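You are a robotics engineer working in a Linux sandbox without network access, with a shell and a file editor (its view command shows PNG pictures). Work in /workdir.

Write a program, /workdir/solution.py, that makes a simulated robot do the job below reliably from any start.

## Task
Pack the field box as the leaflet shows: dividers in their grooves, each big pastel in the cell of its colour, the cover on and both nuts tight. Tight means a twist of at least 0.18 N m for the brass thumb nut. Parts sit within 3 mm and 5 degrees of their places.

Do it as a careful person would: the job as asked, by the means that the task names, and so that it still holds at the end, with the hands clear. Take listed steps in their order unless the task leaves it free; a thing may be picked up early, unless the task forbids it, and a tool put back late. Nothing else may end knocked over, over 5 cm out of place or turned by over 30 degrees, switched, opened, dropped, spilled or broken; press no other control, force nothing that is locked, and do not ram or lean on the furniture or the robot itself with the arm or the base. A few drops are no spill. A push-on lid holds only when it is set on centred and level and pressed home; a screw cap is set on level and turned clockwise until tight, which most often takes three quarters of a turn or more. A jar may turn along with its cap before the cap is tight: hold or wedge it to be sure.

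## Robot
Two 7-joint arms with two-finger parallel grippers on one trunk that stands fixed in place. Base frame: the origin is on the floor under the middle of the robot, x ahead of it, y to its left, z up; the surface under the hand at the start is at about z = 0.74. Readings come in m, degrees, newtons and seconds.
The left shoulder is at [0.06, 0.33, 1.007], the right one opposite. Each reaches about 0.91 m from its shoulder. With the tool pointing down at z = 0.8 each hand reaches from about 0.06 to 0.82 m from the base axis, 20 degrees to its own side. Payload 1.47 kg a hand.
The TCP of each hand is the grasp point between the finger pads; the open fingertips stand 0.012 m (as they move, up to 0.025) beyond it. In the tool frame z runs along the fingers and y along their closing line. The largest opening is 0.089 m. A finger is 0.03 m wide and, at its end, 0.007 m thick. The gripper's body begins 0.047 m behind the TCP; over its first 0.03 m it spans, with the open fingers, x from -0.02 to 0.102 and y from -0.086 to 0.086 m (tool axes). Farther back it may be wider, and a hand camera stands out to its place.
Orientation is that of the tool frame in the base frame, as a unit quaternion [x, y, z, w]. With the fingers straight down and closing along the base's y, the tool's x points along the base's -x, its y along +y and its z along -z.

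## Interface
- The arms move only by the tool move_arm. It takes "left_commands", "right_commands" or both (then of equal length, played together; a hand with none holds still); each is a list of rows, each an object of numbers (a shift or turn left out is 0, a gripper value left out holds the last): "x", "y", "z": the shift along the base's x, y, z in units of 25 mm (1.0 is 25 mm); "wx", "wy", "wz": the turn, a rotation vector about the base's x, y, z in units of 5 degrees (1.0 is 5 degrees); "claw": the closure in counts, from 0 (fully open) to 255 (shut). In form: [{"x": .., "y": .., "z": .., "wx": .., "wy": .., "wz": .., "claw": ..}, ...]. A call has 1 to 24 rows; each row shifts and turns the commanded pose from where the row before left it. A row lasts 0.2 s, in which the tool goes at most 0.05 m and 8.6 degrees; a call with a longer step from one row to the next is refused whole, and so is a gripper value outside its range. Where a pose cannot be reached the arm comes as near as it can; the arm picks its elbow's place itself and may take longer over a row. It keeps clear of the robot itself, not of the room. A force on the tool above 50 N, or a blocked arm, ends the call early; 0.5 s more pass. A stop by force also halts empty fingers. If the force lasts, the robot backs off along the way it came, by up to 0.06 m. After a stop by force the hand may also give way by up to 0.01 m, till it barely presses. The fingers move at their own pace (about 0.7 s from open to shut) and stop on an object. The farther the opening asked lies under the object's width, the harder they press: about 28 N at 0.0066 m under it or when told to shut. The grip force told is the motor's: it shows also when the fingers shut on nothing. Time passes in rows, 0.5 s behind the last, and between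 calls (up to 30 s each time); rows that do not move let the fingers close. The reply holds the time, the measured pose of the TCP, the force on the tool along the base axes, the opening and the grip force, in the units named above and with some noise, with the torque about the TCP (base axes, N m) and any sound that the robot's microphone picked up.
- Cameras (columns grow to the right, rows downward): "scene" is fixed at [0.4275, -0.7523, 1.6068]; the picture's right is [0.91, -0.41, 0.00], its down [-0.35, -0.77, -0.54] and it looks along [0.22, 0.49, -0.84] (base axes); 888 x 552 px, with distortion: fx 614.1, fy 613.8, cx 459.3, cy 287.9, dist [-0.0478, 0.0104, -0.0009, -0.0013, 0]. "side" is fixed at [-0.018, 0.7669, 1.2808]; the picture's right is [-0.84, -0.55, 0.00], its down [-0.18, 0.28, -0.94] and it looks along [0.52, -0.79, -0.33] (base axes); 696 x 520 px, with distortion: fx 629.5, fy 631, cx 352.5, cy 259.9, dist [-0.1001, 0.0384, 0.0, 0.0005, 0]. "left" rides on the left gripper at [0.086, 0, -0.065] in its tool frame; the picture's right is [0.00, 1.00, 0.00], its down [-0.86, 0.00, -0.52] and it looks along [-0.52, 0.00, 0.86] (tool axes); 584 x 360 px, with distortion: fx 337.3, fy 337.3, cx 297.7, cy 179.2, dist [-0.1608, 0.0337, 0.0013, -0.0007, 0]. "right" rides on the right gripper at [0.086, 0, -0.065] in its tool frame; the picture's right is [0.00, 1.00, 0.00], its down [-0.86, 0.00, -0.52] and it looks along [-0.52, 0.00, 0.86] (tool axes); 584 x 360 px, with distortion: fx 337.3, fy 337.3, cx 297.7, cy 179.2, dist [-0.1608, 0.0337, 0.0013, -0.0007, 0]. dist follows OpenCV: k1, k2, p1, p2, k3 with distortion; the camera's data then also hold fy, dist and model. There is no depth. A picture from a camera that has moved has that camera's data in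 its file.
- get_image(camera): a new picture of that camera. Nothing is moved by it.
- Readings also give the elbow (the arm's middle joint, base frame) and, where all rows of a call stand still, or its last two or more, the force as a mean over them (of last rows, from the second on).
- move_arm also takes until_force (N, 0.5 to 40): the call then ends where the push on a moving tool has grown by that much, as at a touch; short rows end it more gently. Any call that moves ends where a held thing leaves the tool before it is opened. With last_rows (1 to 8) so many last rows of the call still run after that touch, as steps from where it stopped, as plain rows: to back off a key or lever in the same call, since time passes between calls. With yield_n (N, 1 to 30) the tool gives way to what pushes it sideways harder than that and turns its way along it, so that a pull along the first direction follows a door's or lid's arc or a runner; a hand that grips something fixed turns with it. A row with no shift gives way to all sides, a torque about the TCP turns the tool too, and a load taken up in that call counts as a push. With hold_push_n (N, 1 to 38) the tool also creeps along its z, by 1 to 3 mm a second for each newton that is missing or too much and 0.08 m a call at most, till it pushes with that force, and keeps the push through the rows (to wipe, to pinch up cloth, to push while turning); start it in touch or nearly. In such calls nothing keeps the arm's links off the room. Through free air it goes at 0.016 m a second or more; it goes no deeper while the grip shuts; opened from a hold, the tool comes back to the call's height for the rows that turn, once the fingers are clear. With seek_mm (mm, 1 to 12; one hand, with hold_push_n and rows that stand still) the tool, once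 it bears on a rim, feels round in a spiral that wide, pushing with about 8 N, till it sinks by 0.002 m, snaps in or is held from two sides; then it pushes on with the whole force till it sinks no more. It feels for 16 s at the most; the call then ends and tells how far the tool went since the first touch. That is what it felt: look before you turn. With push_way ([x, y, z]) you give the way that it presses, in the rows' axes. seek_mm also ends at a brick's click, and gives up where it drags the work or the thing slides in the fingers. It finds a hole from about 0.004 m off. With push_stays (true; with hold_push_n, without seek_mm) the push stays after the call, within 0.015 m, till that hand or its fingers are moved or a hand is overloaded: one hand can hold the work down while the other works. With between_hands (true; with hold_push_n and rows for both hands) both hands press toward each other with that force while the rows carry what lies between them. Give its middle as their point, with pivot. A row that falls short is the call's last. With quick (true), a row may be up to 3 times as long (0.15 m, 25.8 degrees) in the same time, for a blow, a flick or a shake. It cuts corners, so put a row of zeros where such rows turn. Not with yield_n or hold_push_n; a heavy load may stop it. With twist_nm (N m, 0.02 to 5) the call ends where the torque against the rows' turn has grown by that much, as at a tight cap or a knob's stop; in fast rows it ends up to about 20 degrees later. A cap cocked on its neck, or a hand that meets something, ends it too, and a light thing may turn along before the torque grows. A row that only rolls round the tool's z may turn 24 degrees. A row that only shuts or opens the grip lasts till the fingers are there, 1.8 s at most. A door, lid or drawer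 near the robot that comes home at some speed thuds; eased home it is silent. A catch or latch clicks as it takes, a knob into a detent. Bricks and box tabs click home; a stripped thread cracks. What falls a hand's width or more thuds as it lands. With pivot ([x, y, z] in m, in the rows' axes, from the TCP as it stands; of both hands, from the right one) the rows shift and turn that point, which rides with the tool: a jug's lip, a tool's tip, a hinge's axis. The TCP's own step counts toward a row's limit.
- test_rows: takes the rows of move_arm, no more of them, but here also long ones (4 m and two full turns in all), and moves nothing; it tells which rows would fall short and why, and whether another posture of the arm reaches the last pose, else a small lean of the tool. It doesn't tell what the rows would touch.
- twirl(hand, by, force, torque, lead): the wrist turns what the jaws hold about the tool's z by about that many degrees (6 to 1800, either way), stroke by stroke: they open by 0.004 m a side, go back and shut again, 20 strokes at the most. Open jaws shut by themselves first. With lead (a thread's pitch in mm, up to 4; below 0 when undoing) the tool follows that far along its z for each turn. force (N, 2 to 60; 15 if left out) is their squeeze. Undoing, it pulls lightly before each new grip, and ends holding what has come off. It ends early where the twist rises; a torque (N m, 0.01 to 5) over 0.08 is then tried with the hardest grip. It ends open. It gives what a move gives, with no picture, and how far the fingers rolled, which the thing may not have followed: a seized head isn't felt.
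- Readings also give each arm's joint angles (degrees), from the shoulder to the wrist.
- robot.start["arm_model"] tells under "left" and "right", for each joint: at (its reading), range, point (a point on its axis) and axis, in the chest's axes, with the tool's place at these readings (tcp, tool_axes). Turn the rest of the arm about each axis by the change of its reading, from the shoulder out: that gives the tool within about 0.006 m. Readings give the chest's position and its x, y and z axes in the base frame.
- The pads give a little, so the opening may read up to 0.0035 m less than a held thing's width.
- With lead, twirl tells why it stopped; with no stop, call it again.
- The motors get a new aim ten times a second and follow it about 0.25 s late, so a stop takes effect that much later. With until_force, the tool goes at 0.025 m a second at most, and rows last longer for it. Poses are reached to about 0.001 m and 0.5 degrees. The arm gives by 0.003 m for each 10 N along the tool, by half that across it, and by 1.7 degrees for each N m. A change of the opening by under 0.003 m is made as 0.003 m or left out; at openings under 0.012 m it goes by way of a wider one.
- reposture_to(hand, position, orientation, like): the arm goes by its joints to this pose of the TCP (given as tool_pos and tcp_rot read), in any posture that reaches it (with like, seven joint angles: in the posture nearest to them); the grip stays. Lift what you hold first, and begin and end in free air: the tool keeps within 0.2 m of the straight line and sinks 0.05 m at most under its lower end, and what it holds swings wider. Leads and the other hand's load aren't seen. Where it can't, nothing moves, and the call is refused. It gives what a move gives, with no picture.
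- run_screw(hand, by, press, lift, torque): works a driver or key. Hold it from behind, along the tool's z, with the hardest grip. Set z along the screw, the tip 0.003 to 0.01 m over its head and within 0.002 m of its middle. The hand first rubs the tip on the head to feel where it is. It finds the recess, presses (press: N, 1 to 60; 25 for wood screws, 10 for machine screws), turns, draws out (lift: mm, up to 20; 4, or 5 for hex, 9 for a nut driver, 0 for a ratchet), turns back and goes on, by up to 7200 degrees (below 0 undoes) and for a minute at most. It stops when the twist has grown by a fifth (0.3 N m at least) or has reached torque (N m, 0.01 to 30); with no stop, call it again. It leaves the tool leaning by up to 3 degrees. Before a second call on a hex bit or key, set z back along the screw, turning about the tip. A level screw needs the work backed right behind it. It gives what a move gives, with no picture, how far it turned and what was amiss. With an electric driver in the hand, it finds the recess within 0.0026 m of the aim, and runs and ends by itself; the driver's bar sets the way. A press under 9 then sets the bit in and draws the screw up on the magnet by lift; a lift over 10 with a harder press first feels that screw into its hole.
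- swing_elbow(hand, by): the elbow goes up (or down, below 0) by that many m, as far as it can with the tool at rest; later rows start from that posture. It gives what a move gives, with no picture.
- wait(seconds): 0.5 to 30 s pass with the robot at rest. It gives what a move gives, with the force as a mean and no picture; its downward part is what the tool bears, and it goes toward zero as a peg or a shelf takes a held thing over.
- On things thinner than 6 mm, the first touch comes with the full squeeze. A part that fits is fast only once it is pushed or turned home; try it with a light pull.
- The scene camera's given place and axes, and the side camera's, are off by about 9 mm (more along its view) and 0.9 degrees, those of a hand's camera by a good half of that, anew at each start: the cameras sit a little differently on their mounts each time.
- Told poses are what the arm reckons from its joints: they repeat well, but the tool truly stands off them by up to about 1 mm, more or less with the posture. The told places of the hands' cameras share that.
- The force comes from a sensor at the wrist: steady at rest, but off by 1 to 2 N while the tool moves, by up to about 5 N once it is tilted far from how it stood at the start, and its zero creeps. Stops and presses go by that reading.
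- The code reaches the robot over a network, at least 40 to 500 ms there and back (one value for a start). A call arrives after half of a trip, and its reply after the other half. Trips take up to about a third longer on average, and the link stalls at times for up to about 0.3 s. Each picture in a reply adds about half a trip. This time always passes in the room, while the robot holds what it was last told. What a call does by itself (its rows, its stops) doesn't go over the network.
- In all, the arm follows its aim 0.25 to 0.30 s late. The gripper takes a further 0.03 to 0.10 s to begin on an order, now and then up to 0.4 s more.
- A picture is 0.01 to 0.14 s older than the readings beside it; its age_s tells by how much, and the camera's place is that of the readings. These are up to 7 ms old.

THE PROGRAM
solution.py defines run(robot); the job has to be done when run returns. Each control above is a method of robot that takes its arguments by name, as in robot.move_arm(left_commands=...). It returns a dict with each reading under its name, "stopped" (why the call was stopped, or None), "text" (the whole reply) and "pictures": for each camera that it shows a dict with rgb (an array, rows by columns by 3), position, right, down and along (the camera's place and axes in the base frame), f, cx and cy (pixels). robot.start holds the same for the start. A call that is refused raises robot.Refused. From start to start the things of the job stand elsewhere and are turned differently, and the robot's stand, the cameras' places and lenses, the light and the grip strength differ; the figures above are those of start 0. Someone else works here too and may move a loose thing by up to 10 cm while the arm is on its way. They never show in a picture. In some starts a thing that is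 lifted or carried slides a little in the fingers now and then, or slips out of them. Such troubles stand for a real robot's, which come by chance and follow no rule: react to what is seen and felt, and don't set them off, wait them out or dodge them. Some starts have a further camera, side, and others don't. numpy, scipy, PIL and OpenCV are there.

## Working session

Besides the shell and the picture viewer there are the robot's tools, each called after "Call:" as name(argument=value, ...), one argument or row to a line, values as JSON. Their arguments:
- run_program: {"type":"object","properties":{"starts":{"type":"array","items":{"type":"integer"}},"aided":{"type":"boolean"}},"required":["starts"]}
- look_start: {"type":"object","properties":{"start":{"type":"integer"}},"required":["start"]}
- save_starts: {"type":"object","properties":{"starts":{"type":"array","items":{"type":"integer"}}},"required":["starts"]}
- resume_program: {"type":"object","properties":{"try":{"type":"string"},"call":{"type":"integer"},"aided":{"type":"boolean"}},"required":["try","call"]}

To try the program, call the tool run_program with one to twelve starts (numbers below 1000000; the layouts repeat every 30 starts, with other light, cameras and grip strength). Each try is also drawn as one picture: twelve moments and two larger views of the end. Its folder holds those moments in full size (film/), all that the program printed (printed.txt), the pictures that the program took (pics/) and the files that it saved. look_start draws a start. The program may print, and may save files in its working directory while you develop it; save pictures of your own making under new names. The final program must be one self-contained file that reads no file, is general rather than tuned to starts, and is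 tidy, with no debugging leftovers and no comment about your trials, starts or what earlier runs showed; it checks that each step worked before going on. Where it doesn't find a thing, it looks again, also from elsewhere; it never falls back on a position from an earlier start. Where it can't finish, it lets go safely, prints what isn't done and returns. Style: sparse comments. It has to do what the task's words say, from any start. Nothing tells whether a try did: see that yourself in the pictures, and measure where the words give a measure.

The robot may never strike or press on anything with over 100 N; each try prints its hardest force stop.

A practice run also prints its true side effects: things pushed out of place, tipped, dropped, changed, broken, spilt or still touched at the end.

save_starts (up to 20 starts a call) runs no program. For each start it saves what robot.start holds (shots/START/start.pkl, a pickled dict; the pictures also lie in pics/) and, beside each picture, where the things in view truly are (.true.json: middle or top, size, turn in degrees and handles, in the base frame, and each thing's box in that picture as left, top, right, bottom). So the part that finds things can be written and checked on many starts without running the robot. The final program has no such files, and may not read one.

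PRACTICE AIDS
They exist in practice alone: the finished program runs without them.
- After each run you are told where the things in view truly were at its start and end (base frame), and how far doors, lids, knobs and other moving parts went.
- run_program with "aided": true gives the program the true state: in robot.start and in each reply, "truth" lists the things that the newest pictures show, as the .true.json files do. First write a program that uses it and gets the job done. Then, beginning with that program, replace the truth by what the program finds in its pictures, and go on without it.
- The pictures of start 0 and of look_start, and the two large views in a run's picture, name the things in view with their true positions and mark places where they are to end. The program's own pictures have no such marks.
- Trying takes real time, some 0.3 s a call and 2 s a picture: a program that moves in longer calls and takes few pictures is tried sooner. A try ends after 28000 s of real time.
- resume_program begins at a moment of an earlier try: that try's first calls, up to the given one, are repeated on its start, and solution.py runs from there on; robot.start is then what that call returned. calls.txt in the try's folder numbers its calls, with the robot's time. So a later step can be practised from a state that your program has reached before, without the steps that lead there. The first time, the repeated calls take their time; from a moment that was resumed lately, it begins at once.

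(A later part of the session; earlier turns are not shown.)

```bash
cd /workdir; cat src/f_parts.py; cat tmp/dev.py
```

```text
# ---------------------------------------------------------------- the parts

# A way to hold a part: the tool's pose in its frame, whether it can go to its place like that,
# and how much farther the fingers may feel for what it lies on.
Hold = namedtuple("Hold", "cost tool width opening final further")


def hold(cost, tips, turn, width, opening, final=True, further=0):
    tool = frame(np.multiply(tips, MM) - turn[:, 2] * tip(width * MM), turn)
    return Hold(cost, tool, width * MM, opening * MM, final, further * MM)


def dip(lean):
    """How far, in mm, the corner of a leaning fingertip hangs below its middle."""
    return 15 * abs(np.sin(np.radians(lean)))


def upright(T, axis=0):
    """The same pose with the turn about one of its axes undone: x for a rod, z for a disc."""
    if axis == 0:
        y = unit(np.cross(Z, T[:3, 0]))
        return frame(T[:3, 3], np.c_[T[:3, 0], y, np.cross(T[:3, 0], y)])
    return frame(T[:3, 3], spin(Z, heading(T[:3, 2])) @ spin(Y, angle(T[:3, 2], Z)))


class Part:
    """`target` is its place in the box's frame. From above it shows as an oblong of `size`, `rise` over the board.

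    A part that has `strayed` was last seen there, and may now lie anywhere and anyhow.
    """
    yaws, flips, by_colour, least = np.arange(0, 180, 10), (0, 180), False, 0.45

    def __init__(self, name, target):
        self.name, self.target = name, target
        self.pose, self.strayed, self.done = None, None, False

    def solids(self):
        return [(self.pose, bounds) for bounds in self.bulk if self.pose is not None]

    def grasps(self):
        return [(turned(self.pose, flip), way) for flip in self.flips for way in self.holds]

    def masks(self, views):
        for view in views:
            if self.name not in view.masks:
                view.masks[self.name] = self.mask(view)
        return [view.masks[self.name] for view in views]

    def follow(self, views, T, prior, reaches, **options):
        images = [None] * len(views) + (self.masks(views) if self.by_colour else [])
        return fit((views * 2)[:len(images)], self.shape, T, prior, reaches, images, **options)

    def gripped(self, held, way):
        """Its pose in the tool's frame once the pads have drawn it to their middle."""
        if not way.final:
            return held
        return frame(held[:3, 3] * (1, 0, 1), bend(held[:3, 1], inverse(way.tool)[:3, 1]) @ held[:3, :3])

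    def in_hand(self, view, T):
        return self.follow([view], T, self.play, (14, 9, 6, 4, 3, 2.5))

    def at(self, views, T, **options):
        """Measures it at its place."""
        return self.follow(views, T, self.room, (9, 6, 4, 3, 2.5), **options)

    def levelling(self, T):
        return bend(T[:3, 0], unit(T[:3, 0] * (1, 1, 0)))


def rolled(T, roll):
    """A divider's pose turned about its middle line."""
    return T @ frame(-12.5 * MM * Z, spin(X, roll)) @ frame(12.5 * MM * Z)


def divider_holds():
    """From the top as it goes into the box; else by its faces or edges, any way round, for the left hand to right it."""
    holds = [hold(i + lean / 10 + (opening < 20), (shift, 0, -14), attitude(0, lean), 4, opening)
             for i, shift in enumerate((26, 32, 21)) for lean in (0, 4, 8) for opening in (20, 13)]
    for shift, roll, lean in itertools.product((0, 12, -12, 24, -24, 36, -36, 48, -48, 58, -58, 66, -66), (0, 15, -15, 30, -30), (0, 8, 16, -8)):
        cost = 4 + abs(shift - 12) / 40 + abs(lean) / 10 + abs(roll) / 10
        for side, width, opening, reach in ((0, 4, 20, 3), (180, 4, 20, 3), (90, 25, 40, 0), (-90, 25, 40, 0), (90, 25, 31, 0), (-90, 25, 31, 0)):
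            tips = spin(X, side) @ (shift, 0, dip(lean) + reach) - 12.5 * Z
            holds.append(hold(cost + (opening == 31) / 2, tips, spin(X, side + roll) @ attitude(0, lean), width, opening, False, 3))
    return holds


class Divider(Part):
    """`rest` is where, in the box's frame, the hand can stand it on a wall; `home` is its pose in its stand."""
    rise, yaws, least, holds = 10 * MM, np.arange(0, 180, 4), 0.58, divider_holds()
    room, slack = spread((3, 3, 4), (2, 3, 2)), spread((2, 1.5, 1.5), (4, 1, 2))

    def __init__(self, name, target, rest, half, notches, rim, stand):
        super().__init__(name, target)
        self.shape, self.marks, self.standing = divider_shapes(half, notches, rim, stand)
        self.size, self.bulk = ((half + stand) * MM, 20 * MM), [slab(half, 2, (-25, 0))]
        self.hull = Shape(rounds=[grid_on(self.bulk[0], (2, 2, 2)) / MM])
        self.guides = block((-half, half), (0, 0), (-25, -25))
        self.stand, self.home, self.rest = slab(stand, 10.5, (-25, -17)), None, np.multiply(rest, MM)
        self.battens = [block((-stand, stand), y, (-25, -17)) for y in ((-10.5, -3), (3, 10.5))]
        self.by_end = hold(0, (17 - half, 0, -12.5), attitude(180, -90), 4, 40)

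    def mask(self, view):
        """Its light wood differs from the box's by its hue."""
        tint = view.tint()
        hue, depth = np.degrees(np.arctan2(tint[..., 1], tint[..., 0])), np.linalg.norm(tint, axis=2)
        return (np.clip(2.2 - np.abs(hue - 58.5) / 4.5, 0, 1) * np.clip(4.2 - np.abs(depth - 0.6) * 10, 0, 1)).astype(np.float32)

    def wooden(self, views, T, covers=()):
        """How well the worst stretch of it shows the colour of its wood."""
        half, shares = self.bulk[0][1, 0] / MM, []
        for x in np.linspace(12 - half, half - 12, 6):
            points = apply(T, grid_on(block((x - 9, x + 9), (0, 0), (-21, -4)), (6, 2, 5)))
            seen = np.concatenate([sample(mask, view.project(points))[view.shows(points, covers)] for view, mask in zip(views, self.masks(views))])
            shares.append(seen.mean() if len(seen) > 20 else 0.7)
        return min(shares)

    def slide(self, views, T, reach, **options):
        """Seeks its ends and notches along its length."""
        guesses = [T @ frame(x * MM * X) for x in sorted(range(-reach, reach + 1, 3), key=abs)]
        return best(fit(views, self.marks, guess, spread((3, 0.001, 0.001), 0.001), (5, 3, 2), **options) for guess in guesses)

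    def measure(self, views, T, ground):
        guesses = [T @ frame((0, y * MM, 15 * MM), spin(Z, yaw)) for y in (0, -3, 3, -6, 6) for yaw in (0, -2, 2)]
        T, _ = best(fit(views, self.standing, guess, spread((0.01, 3, 0.5), (0.01, 0.01, 2)), (5, 3, 2.5)) for guess in guesses)
        T, ends = self.slide(views, T, 33, covers=[(T, [self.stand])])
        T, edges = fit(views, self.standing, T, spread((0.01, 2, 1), (0.01, 0.01, 1)), (4, 3, 2.5))
        return self.slide(views, T, 0, covers=[(T, [self.stand])])[0], edges * min(1, 0.3 + ends)

    def tumbled(self, views, T, ground, **options):
        rough = []
        for roll, pitch in itertools.product((90, 45, 0, -45), (0, 14, -14)):
            guess = rolled(T @ frame(turn=spin(Y, pitch)) @ frame(12.5 * MM * Z), roll)
            guess, _ = fit(views, self.hull, guess, spread(8, (20, 10, 10)), (16, 10, 6), self.masks(views), **options)
            rough.append(fit(views, self.shape, guess, spread((0.01, 4, 4), (15, 5, 5)), (7, 5, 3), **options))
        poses = [self.slide(views, rolled(T, roll), 24, **options)[0] for T, _ in ranked(rough)[:2] for roll in (0, 180)]
        if self.home is not None and within(self.home, self.stand, T[:3, 3], 10 * MM):
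            poses.append(self.measure(views, shifted(self.home, -15 * MM * Z), ground)[0])
        return best(self.refine(views, T, **options) for T in poses)

    def refine(self, views, T, **options):
        T, edges = fit(views, self.shape, T, spread(2, (6, 2, 2)), (4, 3, 2.5), **options)
        T, ends = self.slide(views, T, 0, **options)
        return T, np.sqrt(edges * ends) * min(1, self.wooden(views, T, **options) / 0.75)

    def gripped(self, held, way):
        across = held[:3, 1 if way.width < 10 * MM else 2]
        turn = bend(across, Y * np.sign(across[1])) @ held[:3, :3]
        return frame(apply(held, -12.5 * MM * Z) * (1, 0, 1), turn) @ frame(12.5 * MM * Z)

    def in_hand(self, view, T):
        T, _ = fit([view], self.shape, T, spread((0.01, 0.5, 0.01), (0.2, 0.01, 0.5)), (6, 4, 2.5))
        seen, agreement = self.slide([view], T, 12)
        return shifted(T, (seen - T)[:3, 3] / 2) if apart(seen, T) < 1.5 * MM else seen, agreement


def pastel_holds():
    holds = []
    for lean, roll, depth, opening in itertools.product((18, 12, 6, 0, 26, -8, -16), (0, 8, -8, 16, -16, 24, -24), (2.5, 1), (34, 27)):
        cost = abs(lean - 18) / 30 + abs(roll) / 10 + (2.5 - depth) * 0.4 + (opening < 34) * 0.7
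        turn = spin(X, roll) @ attitude(0, lean)
        tips = spin(X, roll) @ (lean / 3, 0, dip(lean) / 2 - depth)
        holds += [hold(cost + abs(shift) / 12 + 4 * bool(roll), shift * X + tips, turn, 22.5, opening, not roll and abs(shift) < 10)
                  for shift in (0, 7, -7, 14, -14, 22, -22)]
        if abs(roll) < 10:
            turn = attitude(90, lean, roll)
            holds += [hold(cost + 8, shift * Y + depth * turn[:, 2], turn, 60, opening + 38, False) for shift in (0, 5, -5, 9, -9)]
    return holds


class Pastel(Part):
    shape, size, rise, bulk = pastel_shape(), (56 * MM, 20 * MM), 9.5 * MM, [slab(30, 11.2, (-10, 11))]
    play, room = spread((5, 0.5, 0.01), (0.01, 0.01, 1)), spread((4, 3, 0.5), (0.01, 0.01, 6))
    slack, by_colour, holds = spread((2.2, 2.2, 5), (999, 999, 3.8)), True, pastel_holds()
    pinches = [hold(0, (12 * np.sign(lean), 0, dip(lean) + 3), attitude(0, lean), 20.5, 24.5) for lean in (28, 22, -24, 16)]

    def __init__(self, colour, target):
        super().__init__(colour + " pastel", target)
        self.colour = colour

    def mask(self, view):
        return view.like(self.colour, ignore=["brass"])

    def measure(self, views, T, ground, **options):
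        T, _ = fit(views, self.shape, T, spread(10, (0.01, 15, 10)), (20, 14, 9, 6), self.masks(views), **options)
        T, _ = self.follow(views, upright(T), spread(5, (0.01, 15, 5)), (5, 4, 3), **options)
        ends = apply(T, (-27 * MM * X, 27 * MM * X))
        rest = ground(ends) + self.rise
        ends[:, 2] = np.where(ends[:, 2] < rest + 2 * MM, rest, ends[:, 2])
        T = upright(frame(ends.mean(0), bend(X, ends[1] - ends[0])))
        return self.follow(views, T, spread((3, 3, 0.01), (0.01, 0.01, 3)), (4, 3, 2.5), **options)

    def tumbled(self, views, T, ground, **options):
        return best(self.measure(views, T @ frame(turn=spin(Y, pitch)), ground, **options) for pitch in (0, 25, -25, 55, -55))

    def in_hand(self, view, T):
        """Its round ends show only a clear slide."""
        seen, agreement = super().in_hand(view, T)
        return seen if apart(seen, T) > 2.5 * MM else T, agreement

    def at(self, views, T, **options):
        return best(self.follow(views, T @ frame(y * MM * Y), self.room, (9, 6, 4, 3, 2.5), **options) for y in (0, -4, 4, -8, 8))


class Cover(Part):
    shape, size, rise = cover_shape(), (18 * MM, 80 * MM), 26 * MM
    guides = block((0, 0), (-100, 100), (-6, -6))
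    bulk, yaws = [slab(79, 110, (-6, 0)), slab(7.5, 40, (0, 26))], np.arange(0, 180, 6)
    play, room, slack = spread((3, 1, 1.5), (1, 3, 1)), spread(5, 3), spread((2.5, 2.5, 1.5), (0.8, 1.2, 2))
    holds = [hold(abs(lean - 22) / 10, (0, 0, 15) + 8 * attitude(0, lean)[:, 2], attitude(0, lean), 80, 89) for lean in range(4, 47, 6)]

    def mask(self, view):
        level = view.image.mean(2) + 1
        around = cv2.morphologyEx(level, cv2.MORPH_CLOSE, np.ones((61, 61)))
        return 1 - view.like("wood", "brass") * np.clip(level / around * 5 - 3.2, 0, 1)

    def measure(self, views, T, ground):
        guesses = [T @ frame((x * MM, y * MM, -20 * MM)) for x, y in ((0, 0), (6, 0), (-6, 0), (0, 6), (0, -6))]
        fits = [self.follow(views, guess, spread((10, 10, 1), (0.5, 0.5, 5)), (16, 10, 6, 4)) for guess in guesses]
        return self.follow(views, best(fits)[0], spread(3, 2), (4, 3, 2.5))

    def tumbled(self, views, T, ground, **options):
        guesses = [T @ frame(turn=spin(X, a) @ spin(Y, b)) @ frame((0, y * MM, -20 * MM))
                   for a in (0, 8, -8, 16, -16) for b in (0, 10, -10, 20, -20) for y in (-5, 5)]
        fits = [self.follow(views, guess, spread(8, 6), (20, 14, 9, 6, 4)) for guess in guesses]
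        return best(self.follow(views, T, spread(3, 2), (6, 4, 3, 2.5)) for T, _ in ranked(fits)[:4])


class Nut(Part):
    shape, size, rise, bulk = nut_shape(), (20 * MM, 20 * MM), 6 * MM, [slab(12.8, 12.8, (-7.5, 7.5))]
    yaws, flips, guides = [0], range(0, 360, 15), block((0,), (0,), (-7.5,))
    play, room, slack = spread((2, 0.5, 0.01), 0.01), spread(4, (4, 4, 0.01)), spread((2.5, 2.5, 1.5), (5, 5, 999))
    holds = [hold(abs(shift) / 3 + (4.5 - depth) + (opening < 38), (shift, 0, -depth), attitude(0), 25.5, opening, abs(shift) < 10)
             for shift in (0, 4, -4, 8, -8, 12, -12) for depth in (4.5, 3, 1.5) for opening in (38, 31)]
    righting = [hold(max(lean - 55, -30 - lean, 0) / 5 + abs(lean) / 50 + abs(shift) / 4 + (6 - depth) / 2 + (opening < 38),
                     2 * Z + attitude(0, lean) @ (shift, 0, depth), attitude(0, lean), 25.5, opening, False)
                for lean in range(-175, 180, 7) for shift in (0, 4, -4, 8, -8) for depth in (6, 3) for opening in (38, 31)]
    turning = hold(0, (0, 0, -3), attitude(0), 25.5, 34)

    def grasps(self):
        if angle(self.pose[:3, 2], Z) < 1:
            return super().grasps()
        return [(turned(self.pose, flip), way) for flip in (0, 180) for way in self.righting]

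    def mask(self, view):
        white = view.rgb / view.light[0]
        glare = np.clip((view.rgb[..., :2].min(2) - 215) / 20, 0, 1) * np.clip((tint_of(white)[..., 1] - 0.04) / 0.08, 0, 1)
        return np.maximum(view.like("brass", ignore=["yellow"]), glare).astype(np.float32)

    def measure(self, views, T, ground, **options):
        masks = self.masks(views)
        turns = [np.eye(3), spin(X, 180)] + [spin(Z, a) @ spin(Y, t) for t in (35, 85, 135) for a in range(0, 360, 45)]
        fits = []
        for turn in turns:
            rough, _ = fit(views, self.shape, frame(T[:3, 3], turn), spread(8, (25, 25, 0.01)), (16, 10, 6), masks, **options)
            fits.append(self.follow(views, rough, spread(3, (15, 15, 0.01)), (4, 3, 2.5), **options))
        T, agreement = best(self.follow(views, T, spread(3, (15, 15, 0.01)), (5, 3, 2.5), **options) for T, _ in ranked(fits)[:4])
        if angle(T[:3, 2], Z) < 10:
            return self.follow(views, frame(T[:3, 3]), spread(2, 0.0001), (4, 3, 2.5), **options)
        return upright(T, 2), agreement

    tumbled = measure

    def levelling(self, T):
        return bend(T[:3, 2], Z)


import pickle, time, traceback
T0 = time.time()
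_LOG = open('log.txt', 'w')
def LOG(*a):
    print(*a, file=_LOG, flush=True)
def F(T):
    v = untwist(T); return '[%s|%s]' % (' '.join('%.1f' % x for x in v[:3] * 1e3), ' '.join('%.1f' % x for x in np.degrees(v[3:])))
def P(T):
    v = lean_and_yaw(T); return '[%s|%.1f %.1f %.1f]' % (' '.join('%.1f' % x for x in T[:3, 3] * 1e3), v[0], v[1], v[3])
def O(T):
    return 'None' if T is None else '(%s y%.1f p%.1f t%.1f)' % (' '.join('%.1f' % x for x in T[:3, 3] * 1e3), heading(T[:3, 0]), 90 - angle(T[:3, 0], Z), angle(T[:3, 2], Z))
REC = dict(views=[], events=[])
RNG = np.random.default_rng(OPTS.get('seed', 0) + int(time.time()) * (not OPTS.get('seed')))
class Proxy:
    def __init__(s, r): s.r = r; s.start = r.start; s.Refused = r.Refused; s.n = 0; s.truth = None; s.fuse = None; s.was = None
    def __getattr__(s, k):
        def f(**a):
            s.n += 1
            if k == 'move_arm' and JOB.load and JOB.arm.holding and 'right_commands' in a and 'until_force' not in a and OPTS.get('drop'):
                part = JOB.load[0]; kind = type(part).__name__
                if s.was is not JOB.load:
                    s.was = JOB.load; n = getattr(part, 'drops', 0)
                    s.fuse = RNG.integers(*OPTS.get('fuse', (3, 30))) if RNG.random() < OPTS['drop'].get(kind, 0) and n < OPTS.get('most', 1) else None
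                rows = a['right_commands']
                if s.fuse is not None:
                    if s.fuse < len(rows) or len(rows) > 3 and (JOB.near_target() if s.fuse < 99 else 0):
                        i = min(s.fuse, len(rows) - 1); rows = [dict(r) for r in rows[:i + 3]]; rows[i].update(claw(min(JOB.arm.width + .012, OPEN))); s.fuse = None
                        part.drops = getattr(part, 'drops', 0) + 1
                        s.r.move_arm(right_commands=rows); s.n += 1; a = dict(right_commands=[claw(0)]); LOG('  ** forced drop of', part.name, 'row', i, 'of', len(rows))
                    else: s.fuse -= len(rows)
            r = getattr(s.r, k)(**a)
            if r.get('truth') and k == 'get_image': s.truth = r['truth']['things'] if isinstance(r['truth'], dict) else r['truth']
            if k == 'get_image':
                p = dict(r['pictures']['right']); p['png'] = cv2.imencode('.png', p.pop('rgb'))[1]
                REC['views'].append(dict(call=s.n, pic=p, truth=s.truth, width=JOB.arm.width))
            elif k not in ('move_arm', 'wait'): LOG('      %d %s %s t=%.0f' % (s.n, k, r.get('stopped'), r.get('time_s', 0)), r[a.get('hand', 'right') + '_tool_pos'], np.int32(r[a.get('hand', 'right') + '_joint angles']), [l for l in r['text'].split('\n') if 'roll' in l or 'strok' in l])
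            elif r.get('stopped') and 'as was asked' not in r['stopped']: LOG('      %d STOP' % s.n, r['stopped'])
            for l in r.get('text', '').split('\n'):
                if 'sound' in l or 'heard' in l or 'microph' in l: LOG('      %d HEARD' % s.n, l)
            return r
        return f
Job.near_target = lambda s: np.linalg.norm((s.arm.T[:3, 3] - (s.box @ s.load[0].target)[:3, 3])[:2]) < .03 and s.arm.T[2, 3] > .845
def truth_of(part):
    tr = [t for t in JOB.robot.truth or [] if part.name in t['name'] and 'yaw' in t]
    if not tr: return ''
    T = JOB.arm.T @ JOB.held if JOB.load and JOB.load[0] is part else part.pose
    if T is None: return str([(t['centre'], t['yaw'], t['tilt']) for t in tr])
    t = min(tr, key=lambda t: np.linalg.norm(t['centre'] - T[:3, 3]))
    c = T[:3, 3] + T[:3, 2] * (-.0125 if 'div' in part.name else .0105 if 'cover' in part.name else 0)
    off = '' if JOB.load else ' OFF(%s y%.0f)' % (' '.join('%.1f' % x for x in (t['centre'] - apply(JOB.truebox(), part.target[:3, 3])) * 1e3), wrapped(t['yaw'], 90)) if within(JOB.box, BATTENS, t['centre']) else ''
    return off + ' ERR(%s y%.1f tilt%.0f)' % (' '.join('%.1f' % x for x in (c - t['centre']) * 1e3), wrapped(heading(T[:3, 0]) - t['yaw'], 90), t['tilt'])
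def wrap(cls, name, post):
    old = getattr(cls, name)
    def f(s, *a, **k):
        try: r = old(s, *a, **k)
        except Trouble as e:
            if not hasattr(e, 'said'): LOG('  !! %s: %s' % (name, e)); e.said = 1
            raise
        post(s, r, *a, **k); return r
    setattr(cls, name, f)
_fit = fit
LAST = [0]
def fit(views, shape, guess, *a, **k):
    T, q = _fit(views, shape, guess, *a, **k); LAST[0] = q
    if shape is STUD: LOG('   stud', F(inverse(guess) @ T), '%.2f' % q)
    return T, q
def _mv(s, r, T, width=None, step=0.03, **o):
    e = s.T[:3, 3] - T[:3, 3]; d = np.degrees(untwist(s.T @ inverse(T))[3:])
    if r or np.linalg.norm(e) > .0025 or np.abs(d).max() > 1.5 or s.side == 'left':
        LOG('    %d %s %s %s e %s %s F %s w %.1f %s' % (s.robot.n, s.side[0], 'feel' if o else 'move', P(s.T), np.round(e * 1e3, 1), np.round(d, 1), s.read('ft_force'), s.width * 1e3, 'TOUCH' if r else ''), np.int32(s.read('joint angles')) if not o else '')
wrap(Arm, 'move', _mv)
wrap(Arm, 'grip', lambda s, r, w: LOG('    %d %s grip %.1f -> %.1f F %s z %.1f' % (s.robot.n, s.side[0], w * 1e3, s.width * 1e3, s.read('ft_force'), s.T[2, 3] * 1e3)))
def ev(kind, part, T): REC['events'].append(dict(kind=kind, name=part.name, T=T, view=len(REC['views']) - 1, box=JOB.box))
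wrap(Job, 'settle_in', lambda s, r, *a: (LOG('box', O(s.box), 'mount', F(inverse(MOUNT) @ s.mount), s.light, [p.colour for p in s.pastels]), REC.update(mount=s.mount, light=s.light, box=s.box)))
wrap(Job, 'sight_all', lambda s, r, *a: LOG('all; missing', [p.name for p in s.parts if p.pose is None]))
_sight = Job.sight
def sight(s, p, views, centre, radius):
    t = time.process_time(); before = p.pose; r = _sight(s, p, views, centre, radius)
    if p.strayed is not None or not r:
        LOG('   sight', p.name, 'strayed' * (p.strayed is not None), len(views), 'views to', len(REC['views']) - 1, 'r', radius, O(p.pose) if r else None, truth_of(p) if r else '', 'cpu %.0f' % (time.process_time() - t))
        REC['events'].append(dict(kind='sight', name=p.name, part=s.parts.index(p), T=p.pose if r else None, view=len(REC['views']) - 1, n=len(views), centre=centre, radius=radius, box=s.box, state=state(s), before=before))
    return r
Job.sight = sight
def state(s): return [{k: getattr(p, k) for k in ('pose', 'done', 'home', 'target', 'strayed') if hasattr(p, k)} for p in s.parts]
wrap(Job, 'locate', lambda s, r, p: (LOG('  located', p.name, O(p.pose), truth_of(p)), ev('located', p, p.pose)))
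wrap(Job, 'choose', lambda s, r, p: LOG('  chose %.2f' % r[1].cost, P(r[0]), 'rel', P(r[1].tool), r[1][2:], np.int32(s.arm.reply['right_joint angles'])))
wrap(Job, 'refit_box', lambda s, r, *a: LAST[0] < .7 and LOG('   box', O(s.box), '%.2f' % LAST[0]))
Q = [0]
for c in (Part, Divider, Pastel, Cover, Nut):
    for n in ('in_hand', 'at'):
        if n in c.__dict__: wrap(c, n, lambda s, r, *a, **k: Q.__setitem__(0, r[1]))
def _st(s, r, T, points, tol): LOG('    %d steered' % s.robot.n, np.round((apply(s.T, points) - apply(T, points))[:, :2].ravel() * 1e3, 1), '%.1f' % (s.T[2, 3] * 1e3))
wrap(Arm, 'steer', _st)
_ch = Job.check_hold
def check_hold(s, p, *a):
    H = s.held
    try: return _ch(s, p, *a)
    finally: LOG('   held', F(inverse(H) @ s.held), '%.2f' % Q[0], truth_of(p)); ev('held', p, s.arm.T @ s.held)
Job.check_hold = check_hold
wrap(Job, 'check', lambda s, r, p, *a: (LOG('  in place', p.name, p.done, F(inverse(s.box @ p.target) @ p.pose) if p.pose is not None else None, '%.2f' % Q[0], truth_of(p)), ev('placed', p, p.pose)))
for n in ('take', 'lay_out', 'sink', 'recover', 'put_pastel', 'put_nut', 'put_cover', 'put_divider', 'hover', 'stand_up', 'pinch', 'put_back', 'review', 'retighten'): wrap(Job, n, lambda *a, **k: None)
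_advance = Job.advance
def advance(s, part, *a):
    LOG('== %s call %d t=%.0f real=%.0f' % (part.name, s.robot.n, s.arm.reply['time_s'], time.time() - T0))
    pickle.dump(dict(mount=s.mount, light=s.light, box=s.box, order=[p.name for p in s.pastels], parts=state(s)), open('state_%d.pkl' % s.robot.n, 'wb'))
    if time.time() - T0 > OPTS.get('limit', 4000): raise SystemError('limit')
    try: return _advance(s, part, *a)
    except Trouble as e:
        if not hasattr(e, 'said'): LOG('  !!', e)
        raise
Job.advance = advance
_init = Job.__init__
def init(s, r):
    global JOB
    JOB = s; _init(s, r)
    s.truebox = lambda: ([frame(np.r_[t['centre'][:2], .7845], spin(Z, wrapped(t['yaw'], 90))) for t in s.robot.truth if t['name'].endswith('field box')] + [s.box])[0]
    if OPTS.get('no_twirl'): s.tighten = lambda p, h: (s.arm.rise(.03), setattr(p, 'done', True), LOG('  nut on', truth_of(p)))
    if OPTS.get('only'):
        for p in s.parts:
            if type(p).__name__ not in OPTS['only']: p.skip = True
Job.__init__ = init
if OPTS.get('state'):
    def settle_in(s, *a):
        d = pickle.load(open('/workdir/runs/' + OPTS['state'] + '.pkl', 'rb')); s.mount, s.light, s.box = d['mount'], d['light'], d['box']
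        for p, q in zip(s.parts, d['parts']): p.__dict__.update({k: v for k, v in q.items() if k != 'target' or isinstance(p, Pastel)})
        s.pastels.sort(key=lambda p: d['order'].index(p.name)); REC.update(mount=s.mount, light=s.light, box=s.box); s.robot.n = int(OPTS['state'].split('_')[-1])
    Job.prepare = lambda s: settle_in(s)
if OPTS.get('only'):
    _pack = Job.pack
    Job.pack = lambda s, parts, put: type(parts[0]).__name__ in OPTS['only'] and _pack(s, parts, put) or all(p.done for p in parts)
_sq = Job.square
def square(s, p, w):
    H = s.held; _sq(s, p, w); LOG('   squared', F(inverse(H) @ s.held))
Job.square = square
if OPTS.get('test'): exec(open('/workdir/tmp/%s.py' % OPTS['test']).read())
_run = run
def run(robot):
    try: _run(Proxy(robot))
    except Exception: LOG(traceback.format_exc()); print(traceback.format_exc()[-300:])
    finally: LOG('END t=%.0f cpu=%.0f' % (JOB.arm.reply['time_s'], time.process_time()), [p.name for p in JOB.parts if not p.done]); pickle.dump(REC, open('rec.pkl', 'wb'))
```

```bash
cd /workdir; cat src/a_geo.py src/b_arm.py src/e_site.py
```

```text
"""Packs the field box: dividers, pastels, cover and nuts, guided by the right hand's camera."""
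import contextlib
import copy
import functools
import itertools
from collections import namedtuple

import cv2
import numpy as np
from scipy.optimize import linear_sum_assignment
from scipy.spatial import ConvexHull
from scipy.spatial.transform import Rotation

MM = 0.001
X, Y, Z = np.eye(3)


class Trouble(Exception):
    """A step did not work."""


# ---------------------------------------------------------------- frames

def frame(place=(0, 0, 0), turn=np.eye(3)):
    T = np.eye(4)
    T[:3, :3], T[:3, 3] = turn, place
    return T


def spin(axis, degrees):
    return Rotation.from_rotvec(np.radians(degrees) * np.asarray(axis, float)).as_matrix()


def twist(v):
    return frame(v[:3], Rotation.from_rotvec(v[3:]).as_matrix())


def untwist(T):
    return np.r_[T[:3, 3], Rotation.from_matrix(T[:3, :3]).as_rotvec()]


def inverse(T):
    return frame(-T[:3, 3] @ T[:3, :3], T[:3, :3].T)


def apply(T, points):
    return np.asarray(points) @ T[:3, :3].T + T[:3, 3]


def shifted(T, by):
    return frame(T[:3, 3] + by, T[:3, :3])


def turned(T, yaw):
    return T @ frame(turn=spin(Z, yaw))


def apart(A, B):
    return np.linalg.norm(A[:3, 3] - B[:3, 3])


def unit(v):
    return v / np.maximum(np.linalg.norm(v, axis=-1, keepdims=True), 1e-12)


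def heading(v):
    return np.degrees(np.arctan2(v[1], v[0]))


def wrapped(degrees, period=360):
    return (degrees + period / 2) % period - period / 2


def angle(a, b):
    return np.degrees(np.arctan2(np.linalg.norm(np.cross(a, b)), np.dot(a, b)))


def bend(a, b):
    """The shortest turn that takes direction a to direction b."""
    return spin(unit(np.cross(a, b)), angle(a, b))


def attitude(yaw, lean=0.0, roll=0.0):
    """Fingers down, camera on the side `yaw`; `lean` swings the fingertips towards that side."""
    return spin(Z, yaw) @ spin(Y, -lean) @ spin(X, roll) @ np.diag([1.0, -1.0, -1.0])


# ---------------------------------------------------------------- the arm

SHOULDER = np.array([0.06, -0.33, 1.007])
WIDTHS = np.array([0, 5.6, 11.6, 22.8, 32.8, 46.7, 68, 88.7]) * MM
COUNTS = [255, 240, 220, 190, 160, 120, 60, 0]
TIPS = np.array([24.4, 25.2, 25.5, 25.2, 24.9, 23.4, 19.3, 12.4]) * MM
OPEN = WIDTHS[-1]


def tip(width):
    """How far the fingertips stand beyond the TCP."""
    return np.interp(width, WIDTHS, TIPS)


def claw(width):
    return {"claw": float(np.interp(width, WIDTHS, COUNTS))}


def azimuth(point):
    return heading(point - SHOULDER)


def swivel(T):
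    """How far the hand is turned from facing away from the shoulder."""
    return wrapped(heading(bend(T[:3, 2], -Z) @ T[:3, 0]) - azimuth(T[:3, 3]))


def lean_and_yaw(T):
    """Splits an attitude so that blending two of them keeps the last joint in its range."""
    return np.r_[Rotation.from_matrix(bend(-Z, T[:3, 2])).as_rotvec(degrees=True), swivel(T) + azimuth(T[:3, 3])]


def reachable(T):
    """Whether the arm gets there with its elbow up and its wrist bent well away from straight."""
    down = T[:3, 2]
    flange = T[:3, 3] - 0.247 * down - SHOULDER
    wrist = flange - 0.076 * unit(flange - flange @ down * down)
    span = np.linalg.norm(wrist)
    if not 0.17 < span < 0.642 or abs(swivel(T)) > 150:
        return False
    forearm = angle(wrist, -Z) - np.degrees(np.arccos((span ** 2 + 0.0346) / (0.702 * span))) - 12
    return np.degrees(np.arctan2(down @ unit(wrist * (1, 1, 0)), -down[2])) < forearm - 15


class Arm:
    def __init__(self, robot, side):
        self.robot, self.side, self.holding = robot, side, None
        self.note(robot.start)

    def read(self, name):
        return self.reply[f"{self.side}_{name}"]

    def note(self, reply):
        self.reply = reply
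        self.T = frame(self.read("tool_pos"), Rotation.from_quat(self.read("tcp_rot")).as_matrix())
        self.width = self.read("gripper_width")

    def call(self, control, **arguments):
        """Tells why the call was stopped, if it was."""
        try:
            self.note(getattr(self.robot, control)(**arguments))
        except self.robot.Refused as refusal:
            raise Trouble(str(refusal)) from refusal
        if self.holding and self.width < self.holding / 2:
            self.holding = None
            raise Trouble("it slipped out of the fingers")
        return self.reply.get("stopped")

    def run(self, plan, **options):
        """Plays the rows that `plan` gives for the present pose; tells whether a touch ended them."""
        for _ in range(8):
            rows = plan()
            stopped = self.call("move_arm", **{f"{self.side}_commands": rows[:24]}, **options)
            if "left the tool" in (stopped or ""):
                self.weigh()
            elif stopped and options:
                return True
            elif stopped:
                raise Trouble(stopped)
            elif len(rows) <= 24:
                return False
        raise Trouble("the arm does not get there")

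    def rows(self, T, width, step):
        shift = T[:3, 3] - self.T[:3, 3]
        a, b = lean_and_yaw(self.T), lean_and_yaw(T)
        n = int(np.ceil(max(np.linalg.norm(shift) / step, np.linalg.norm(b - a) / 8, 1)))
        turns = [spin(v[:3], 1) @ attitude(v[3]) for v in np.linspace(a, b, n + 1)]
        rows = []
        for before, after in zip(turns, turns[1:]):
            turn = Rotation.from_matrix(after @ before.T).as_rotvec(degrees=True)
            rows.append(dict(zip(("x", "y", "z", "wx", "wy", "wz"), map(float, np.r_[shift / n / 0.025, turn / 5]))))
        if width is not None:
            rows[0].update(claw(width))
        return rows + [{"x": 0.0}] * (step > 5 * MM)

    def move(self, T, width=None, step=30 * MM, **options):
        return self.run(lambda: self.rows(T, width, step), **options)

    def steer(self, T, points, tolerance):
        """Brings these points of the tool's frame over where T has them; joints that stick make it take a few tries."""
        for _ in range(10):
            if np.abs(apply(self.T, points) - apply(T, points))[:, :2].max() < tolerance:
                return
            self.move(self.T @ twist(0.6 * untwist(inverse(self.T) @ T)), step=3 * MM)

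    def lower(self, height, force, step=MM):
        """Feels straight down to that height."""
        return self.feel(shifted(self.T, (height - self.T[2, 3]) * Z), force, step)

    def feel(self, T, force=2.5, step=MM):
        return self.move(T, step=step, until_force=force)

    def weigh(self):
        """The force on the resting hand."""
        self.call("wait", seconds=0.5)
        return np.array(self.read("ft_force"))

    def rise(self, by, step=10 * MM):
        self.move(shifted(self.T, by * Z), step=step)

    def grip(self, width):
        self.holding = None
        self.run(lambda: [claw(width)])

    def seize(self, width):
        """Shuts the fingers on something that wide."""
        opening = self.width
        self.grip(0)
        if not max(width - 4.5 * MM, width / 2) < self.width < width + 2.5 * MM:
            self.grip(opening)
            raise Trouble("the fingers did not close on it")
        self.holding = self.width

    def contorted(self):
        joints = self.read("joint angles")
        return abs(joints[2]) > 50 or abs(joints[4]) > 90 or joints[5] < 5

    def posture(self, T, joints):
        stopped = self.call("reposture_to", hand=self.side, position=T[:3, 3].tolist(), like=list(map(float, joints)),
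                            orientation=Rotation.from_matrix(T[:3, :3]).as_quat().tolist())
        if stopped:
            raise Trouble(stopped)


# ---------------------------------------------------------------- the work place

TABLE, BOARD, FLOOR = -44 * MM, -33 * MM, -25 * MM
CELLS = [np.array([x, y, 0]) * MM for x in (36, -36) for y in (66, 22, -22, -66)]
WALLS = [block(x, (-110, 110), (-33, 0)) for x in ((-79, -70), (70, 79))]
WALLS += [block((-79, 79), y, (-33, 0)) for y in ((-110, -86), (86, 110))]
PACKING_BOARD = block((-218, 102), (-380, 380), (-44, -33))
BOARD_TOP = block((-212, 96), (-374, 374), (-33, -33))
BATTENS, CRADLES = slab(88, 119, (-33, -24)), block((-85, 59), (-357, -154), (-33, -29.5))
STUDS = [block((-3, 3), (y - 3, y + 3), (0, 19)) for y in (100, -100)]


def within(T, bounds, point, margin=0.0):
    xy = apply(inverse(T), point)[:2]
    return (xy > bounds[0, :2] - margin).all() and (xy < bounds[1, :2] + margin).all()


@functools.lru_cache(None)
def hand_points(width):
    body = [block((-20, 38), (-86, 86), (-150, -47)), block((38, 104), (-25, 25), (-90, -47))]
    counts = [(7, 2, 2), (4, 4, 2), (7, 6, 2)] * 2 + [(4, 9, 2), (5, 3, 2)]
    return np.concatenate([grid_on(bounds, n) for bounds, n in zip(hand_blocks(width) + body, counts)])


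class Relief:
    """How high things stand on the table, from blocks given with their poses."""

    def __init__(self, box, solids):
        self.box, self.boxes = box, []
        for T, bounds in solids:
            flat = spin(Z, heading(T[:3, 1]))
            corners = apply(T, grid_on(bounds, (2, 2, 2))) @ flat
            self.boxes.append((flat, corners.min(0), corners.max(0)))

    def heights(self, points, margin=0.0):
        beyond = apply(inverse(self.box), points)[:, 0] - PACKING_BOARD[1, 0] - 5 * MM
        leaflet = 1.9 * np.maximum(beyond, 0)
        heights = self.box[2, 3] + TABLE + leaflet
        for flat, low, high in self.boxes:
            xy = points @ flat[:, :2]
            over = ((xy > low[:2] - margin) & (xy < high[:2] + margin)).all(1)
            heights[over] = np.maximum(heights[over], high[2])
        return heights

    def room(self, T, *widths):
        """How far the hand could sink from this pose before it meets something."""
        points = apply(T, np.concatenate([hand_points(width) for width in widths]))
        return np.min(points[:, 2] - self.heights(points, 1.5 * MM))


def outlook(point, distance, yaw, lean, aside=0.0):
    """A reachable pose from which the hand camera sees the point."""
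    across = unit(np.cross(point - SHOULDER, Z))
    for extra in sorted(range(-20, 45, 4), key=abs):
        turn = spin(across, extra) @ attitude(yaw, lean)
        T = frame(point - turn @ (MOUNT[:3, 3] + distance * MOUNT[:3, 2] + aside * Y), turn)
        if reachable(T):
            return T
    raise Trouble("it is out of reach")
```

Call:
run_program(
  starts=[2,6,7,8],
  aided=true,
)

```text
start 2: the program ran to its end; ended at 394 s after 241 calls; force stops 0; side effects: none; picture: runs/022_start2/film.png
truly, at the start (base frame, m): long divider middle [0.598, -0.2, 0.763], turned -90.0 degrees; short divider middle [0.613, 0.06, 0.763], turned -90.0 degrees; short divider middle [0.555, 0.06, 0.763], turned -90.0 degrees; short divider middle [0.568, -0.46, 0.763], turned -90.0 degrees; big yellow pastel middle [0.616, -0.499, 0.761], turned -163.0 degrees; big orange pastel middle [0.807, -0.541, 0.762], turned -119.0 degrees; big red pastel middle [0.615, -0.363, 0.761], turned -12.0 degrees; big brown pastel middle [0.768, -0.427, 0.761], turned 0.0 degrees; big green pastel middle [0.502, -0.444, 0.758], turned -18.0 degrees; big teal pastel middle [0.768, -0.37, 0.761], turned 0.0 degrees; big blue pastel middle [0.578, -0.585, 0.76], turned 83.0 degrees; big purple pastel middle [0.668, -0.427, 0.761], turned 0.0 degrees; field box cover middle [0.741, 0.055, 0.767], turned -90.0 degrees; brass thumb nut middle [0.466, -0.165, 0.747], turned 50.0 degrees; brass thumb nut middle [0.501, -0.396, 0.75], turned -18.0 degrees; packing board middle [0.673, -0.2, 0.749], turned -90.0 degrees
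truly, at the end (base frame, m): long divider middle [0.731, -0.2, 0.771], turned 90.0 degrees; short divider middle [0.731, -0.156, 0.771], turned 180.0 degrees; short divider middle [0.731, -0.201, 0.771], turned 180.0 degrees; short divider middle [0.732, -0.245, 0.771], turned -180.0 degrees; big yellow pastel middle [0.616, -0.499, 0.761], turned -163.0 degrees; big orange pastel middle [0.807, -0.541, 0.761], turned -119.0 degrees; big red pastel middle [0.615, -0.363, 0.761], turned -12.0 degrees; big brown pastel middle [0.768, -0.427, 0.761], turned 0.0 degrees; big green pastel middle [0.501, -0.444, 0.758], turned -18.0 degrees; big teal pastel middle [0.768, -0.37, 0.761], turned 0.0 degrees; big blue pastel middle [0.578, -0.586, 0.759], turned 83.0 degrees; big purple pastel middle [0.668, -0.427, 0.761], turned 0.0 degrees; field box cover middle [0.741, 0.055, 0.767], turned -90.0 degrees; brass thumb nut middle [0.466, -0.165, 0.747], turned 50.0 degrees; brass thumb nut middle [0.501, -0.396, 0.75], turned -18.0 degrees; walnut field box middle [0.731, -0.2, 0.777], turned -90.0 degrees
short divider: it slipped out of the fingers
Not done: cover, green pastel, teal pastel, blue pastel, purple pastel, yellow pastel, orange pastel, red pastel, brown pastel, nut, nut

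start 6: the program ran to its end; ended at 624 s after 328 calls; force stops 0; side effects: none; picture: runs/022_start6/film.png
truly, at the start (base frame, m): long divider middle [0.598, -0.2, 0.763], turned -90.0 degrees; short divider middle [0.613, 0.06, 0.763], turned -90.0 degrees; short divider middle [0.555, 0.06, 0.763], turned -90.0 degrees; short divider middle [0.568, -0.46, 0.763], turned -90.0 degrees; big yellow pastel middle [0.48, -0.448, 0.75], turned -99.0 degrees; big orange pastel middle [0.768, -0.541, 0.761], turned 0.0 degrees; big red pastel middle [0.627, -0.305, 0.761], turned 89.0 degrees; big brown pastel middle [0.712, -0.364, 0.761], turned 88.0 degrees; big green pastel middle [0.7, -0.625, 0.75], turned -17.0 degrees; big teal pastel middle [0.768, -0.37, 0.761], turned 0.0 degrees; big blue pastel middle [0.768, -0.484, 0.761], turned 0.0 degrees; big purple pastel middle [0.668, -0.427, 0.761], turned 0.0 degrees; field box cover middle [0.741, 0.055, 0.767], turned -90.0 degrees; brass thumb nut middle [0.459, -0.061, 0.747], turned 16.0 degrees; brass thumb nut middle [0.547, -0.313, 0.758], turned 82.0 degrees; packing board middle [0.673, -0.2, 0.749], turned -90.0 degrees
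truly, at the end (base frame, m): long divider middle [0.731, -0.2, 0.771], turned 90.0 degrees; short divider middle [0.73, -0.157, 0.771], turned 180.0 degrees; short divider middle [0.731, -0.244, 0.771], turned -180.0 degrees; short divider middle [0.73, -0.201, 0.771], turned 0.0 degrees; big yellow pastel middle [0.48, -0.448, 0.75], turned -99.0 degrees; big orange pastel middle [0.768, -0.541, 0.761], turned 0.0 degrees; big red pastel middle [0.627, -0.305, 0.761], turned 89.0 degrees; big brown pastel middle [0.712, -0.364, 0.761], turned 88.0 degrees; big green pastel middle [0.7, -0.625, 0.75], turned -17.0 degrees; big teal pastel middle [0.768, -0.37, 0.761], turned 0.0 degrees; big blue pastel middle [0.768, -0.484, 0.761], turned 0.0 degrees; big purple pastel middle [0.668, -0.427, 0.761], turned 0.0 degrees; field box cover middle [0.741, 0.055, 0.767], turned -90.0 degrees; brass thumb nut middle [0.459, -0.061, 0.747], turned 16.0 degrees; brass thumb nut middle [0.547, -0.313, 0.758], turned 82.0 degrees; walnut field box middle [0.731, -0.201, 0.777], turned -90.0 degrees
short divider: it does not lie in the fingers as it should
short divider: it slipped out of the fingers
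short divider: it slipped out of the fingers
Not done: cover, green pastel, teal pastel, blue pastel, purple pastel, yellow pastel, orange pastel, red pastel, brown pastel, nut, nut

start 7: the program ran to its end; ended at 363 s after 223 calls; force stops 0; side effects: none; picture: runs/022_start7/film.png
truly, at the start (base frame, m): long divider middle [0.548, -0.25, 0.763], turned -90.0 degrees; short divider middle [0.563, 0.01, 0.763], turned -90.0 degrees; short divider middle [0.505, 0.01, 0.763], turned -90.0 degrees; short divider middle [0.518, -0.51, 0.763], turned -90.0 degrees; big yellow pastel middle [0.577, -0.525, 0.761], turned 156.0 degrees; big orange pastel middle [0.718, -0.591, 0.761], turned 0.0 degrees; big red pastel middle [0.579, -0.411, 0.761], turned -71.0 degrees; big brown pastel middle [0.718, -0.477, 0.761], turned 0.0 degrees; big green pastel middle [0.739, -0.67, 0.75], turned 14.0 degrees; big teal pastel middle [0.718, -0.42, 0.761], turned 0.0 degrees; big blue pastel middle [0.471, -0.566, 0.761], turned -38.0 degrees; big purple pastel middle [0.618, -0.477, 0.761], turned 0.0 degrees; field box cover middle [0.699, 0.003, 0.767], turned 86.0 degrees; brass thumb nut middle [0.481, -0.169, 0.758], turned -171.0 degrees; brass thumb nut middle [0.412, -0.239, 0.747], turned -62.0 degrees; packing board middle [0.623, -0.25, 0.749], turned -90.0 degrees
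truly, at the end (base frame, m): long divider middle [0.68, -0.251, 0.771], turned 90.0 degrees; short divider middle [0.68, -0.207, 0.771], turned -180.0 degrees; short divider middle [0.68, -0.295, 0.771], turned 180.0 degrees; short divider middle [0.68, -0.251, 0.771], turned 0.0 degrees; big yellow pastel middle [0.577, -0.525, 0.761], turned 156.0 degrees; big orange pastel middle [0.718, -0.591, 0.761], turned 0.0 degrees; big red pastel middle [0.579, -0.411, 0.761], turned -71.0 degrees; big brown pastel middle [0.718, -0.477, 0.761], turned 0.0 degrees; big green pastel middle [0.739, -0.67, 0.75], turned 14.0 degrees; big teal pastel middle [0.718, -0.42, 0.761], turned 0.0 degrees; big blue pastel middle [0.471, -0.566, 0.761], turned -38.0 degrees; big purple pastel middle [0.618, -0.477, 0.761], turned 0.0 degrees; field box cover middle [0.699, 0.003, 0.767], turned 86.0 degrees; brass thumb nut middle [0.481, -0.169, 0.758], turned -171.0 degrees; brass thumb nut middle [0.412, -0.239, 0.747], turned -62.0 degrees; walnut field box middle [0.681, -0.251, 0.777], turned -90.0 degrees
short divider: it slipped out of the fingers
Not done: cover, green pastel, teal pastel, blue pastel, purple pastel, yellow pastel, orange pastel, red pastel, brown pastel, nut, nut

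start 8: the program ran to its end; ended at 583 s after 281 calls; force stops 0; side effects: none; picture: runs/022_start8/film.png
truly, at the start (base frame, m): long divider middle [0.598, -0.2, 0.763], turned -90.0 degrees; short divider middle [0.613, 0.06, 0.763], turned -90.0 degrees; short divider middle [0.555, 0.06, 0.763], turned -90.0 degrees; short divider middle [0.568, -0.46, 0.763], turned -90.0 degrees; big yellow pastel middle [0.502, -0.534, 0.758], turned 147.0 degrees; big orange pastel middle [0.517, -0.46, 0.761], turned 91.0 degrees; big red pastel middle [0.668, -0.37, 0.761], turned 0.0 degrees; big brown pastel middle [0.768, -0.427, 0.761], turned 0.0 degrees; big green pastel middle [0.707, -0.543, 0.761], turned -103.0 degrees; big teal pastel middle [0.768, -0.37, 0.761], turned 0.0 degrees; big blue pastel middle [0.623, -0.524, 0.761], turned -91.0 degrees; big purple pastel middle [0.668, -0.427, 0.761], turned 0.0 degrees; field box cover middle [0.741, 0.055, 0.767], turned -90.0 degrees; brass thumb nut middle [0.467, 0.041, 0.747], turned -111.0 degrees; brass thumb nut middle [0.458, -0.379, 0.747], turned -152.0 degrees; packing board middle [0.673, -0.2, 0.749], turned -90.0 degrees
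truly, at the end (base frame, m): long divider middle [0.731, -0.201, 0.771], turned 90.0 degrees; short divider middle [0.731, -0.157, 0.771], turned -180.0 degrees; short divider middle [0.731, -0.2, 0.771], turned 180.0 degrees; short divider middle [0.73, -0.245, 0.771], turned 0.0 degrees; big yellow pastel middle [0.502, -0.534, 0.758], turned 146.0 degrees; big orange pastel middle [0.517, -0.46, 0.761], turned 91.0 degrees; big red pastel middle [0.668, -0.37, 0.761], turned 0.0 degrees; big brown pastel middle [0.768, -0.427, 0.761], turned 0.0 degrees; big green pastel middle [0.707, -0.543, 0.761], turned -103.0 degrees; big teal pastel middle [0.768, -0.37, 0.761], turned 0.0 degrees; big blue pastel middle [0.623, -0.524, 0.761], turned -91.0 degrees; big purple pastel middle [0.668, -0.427, 0.761], turned 0.0 degrees; field box cover middle [0.741, 0.055, 0.767], turned -90.0 degrees; brass thumb nut middle [0.467, 0.041, 0.747], turned -111.0 degrees; brass thumb nut middle [0.458, -0.379, 0.747], turned -152.0 degrees; walnut field box middle [0.731, -0.201, 0.777], turned -90.0 degrees
short divider: it slipped out of the fingers
short divider: it slipped out of the fingers
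short divider: it slipped out of the fingers
Not done: cover, green pastel, teal pastel, blue pastel, purple pastel, yellow pastel, orange pastel, red pastel, brown pastel, nut, nut
```

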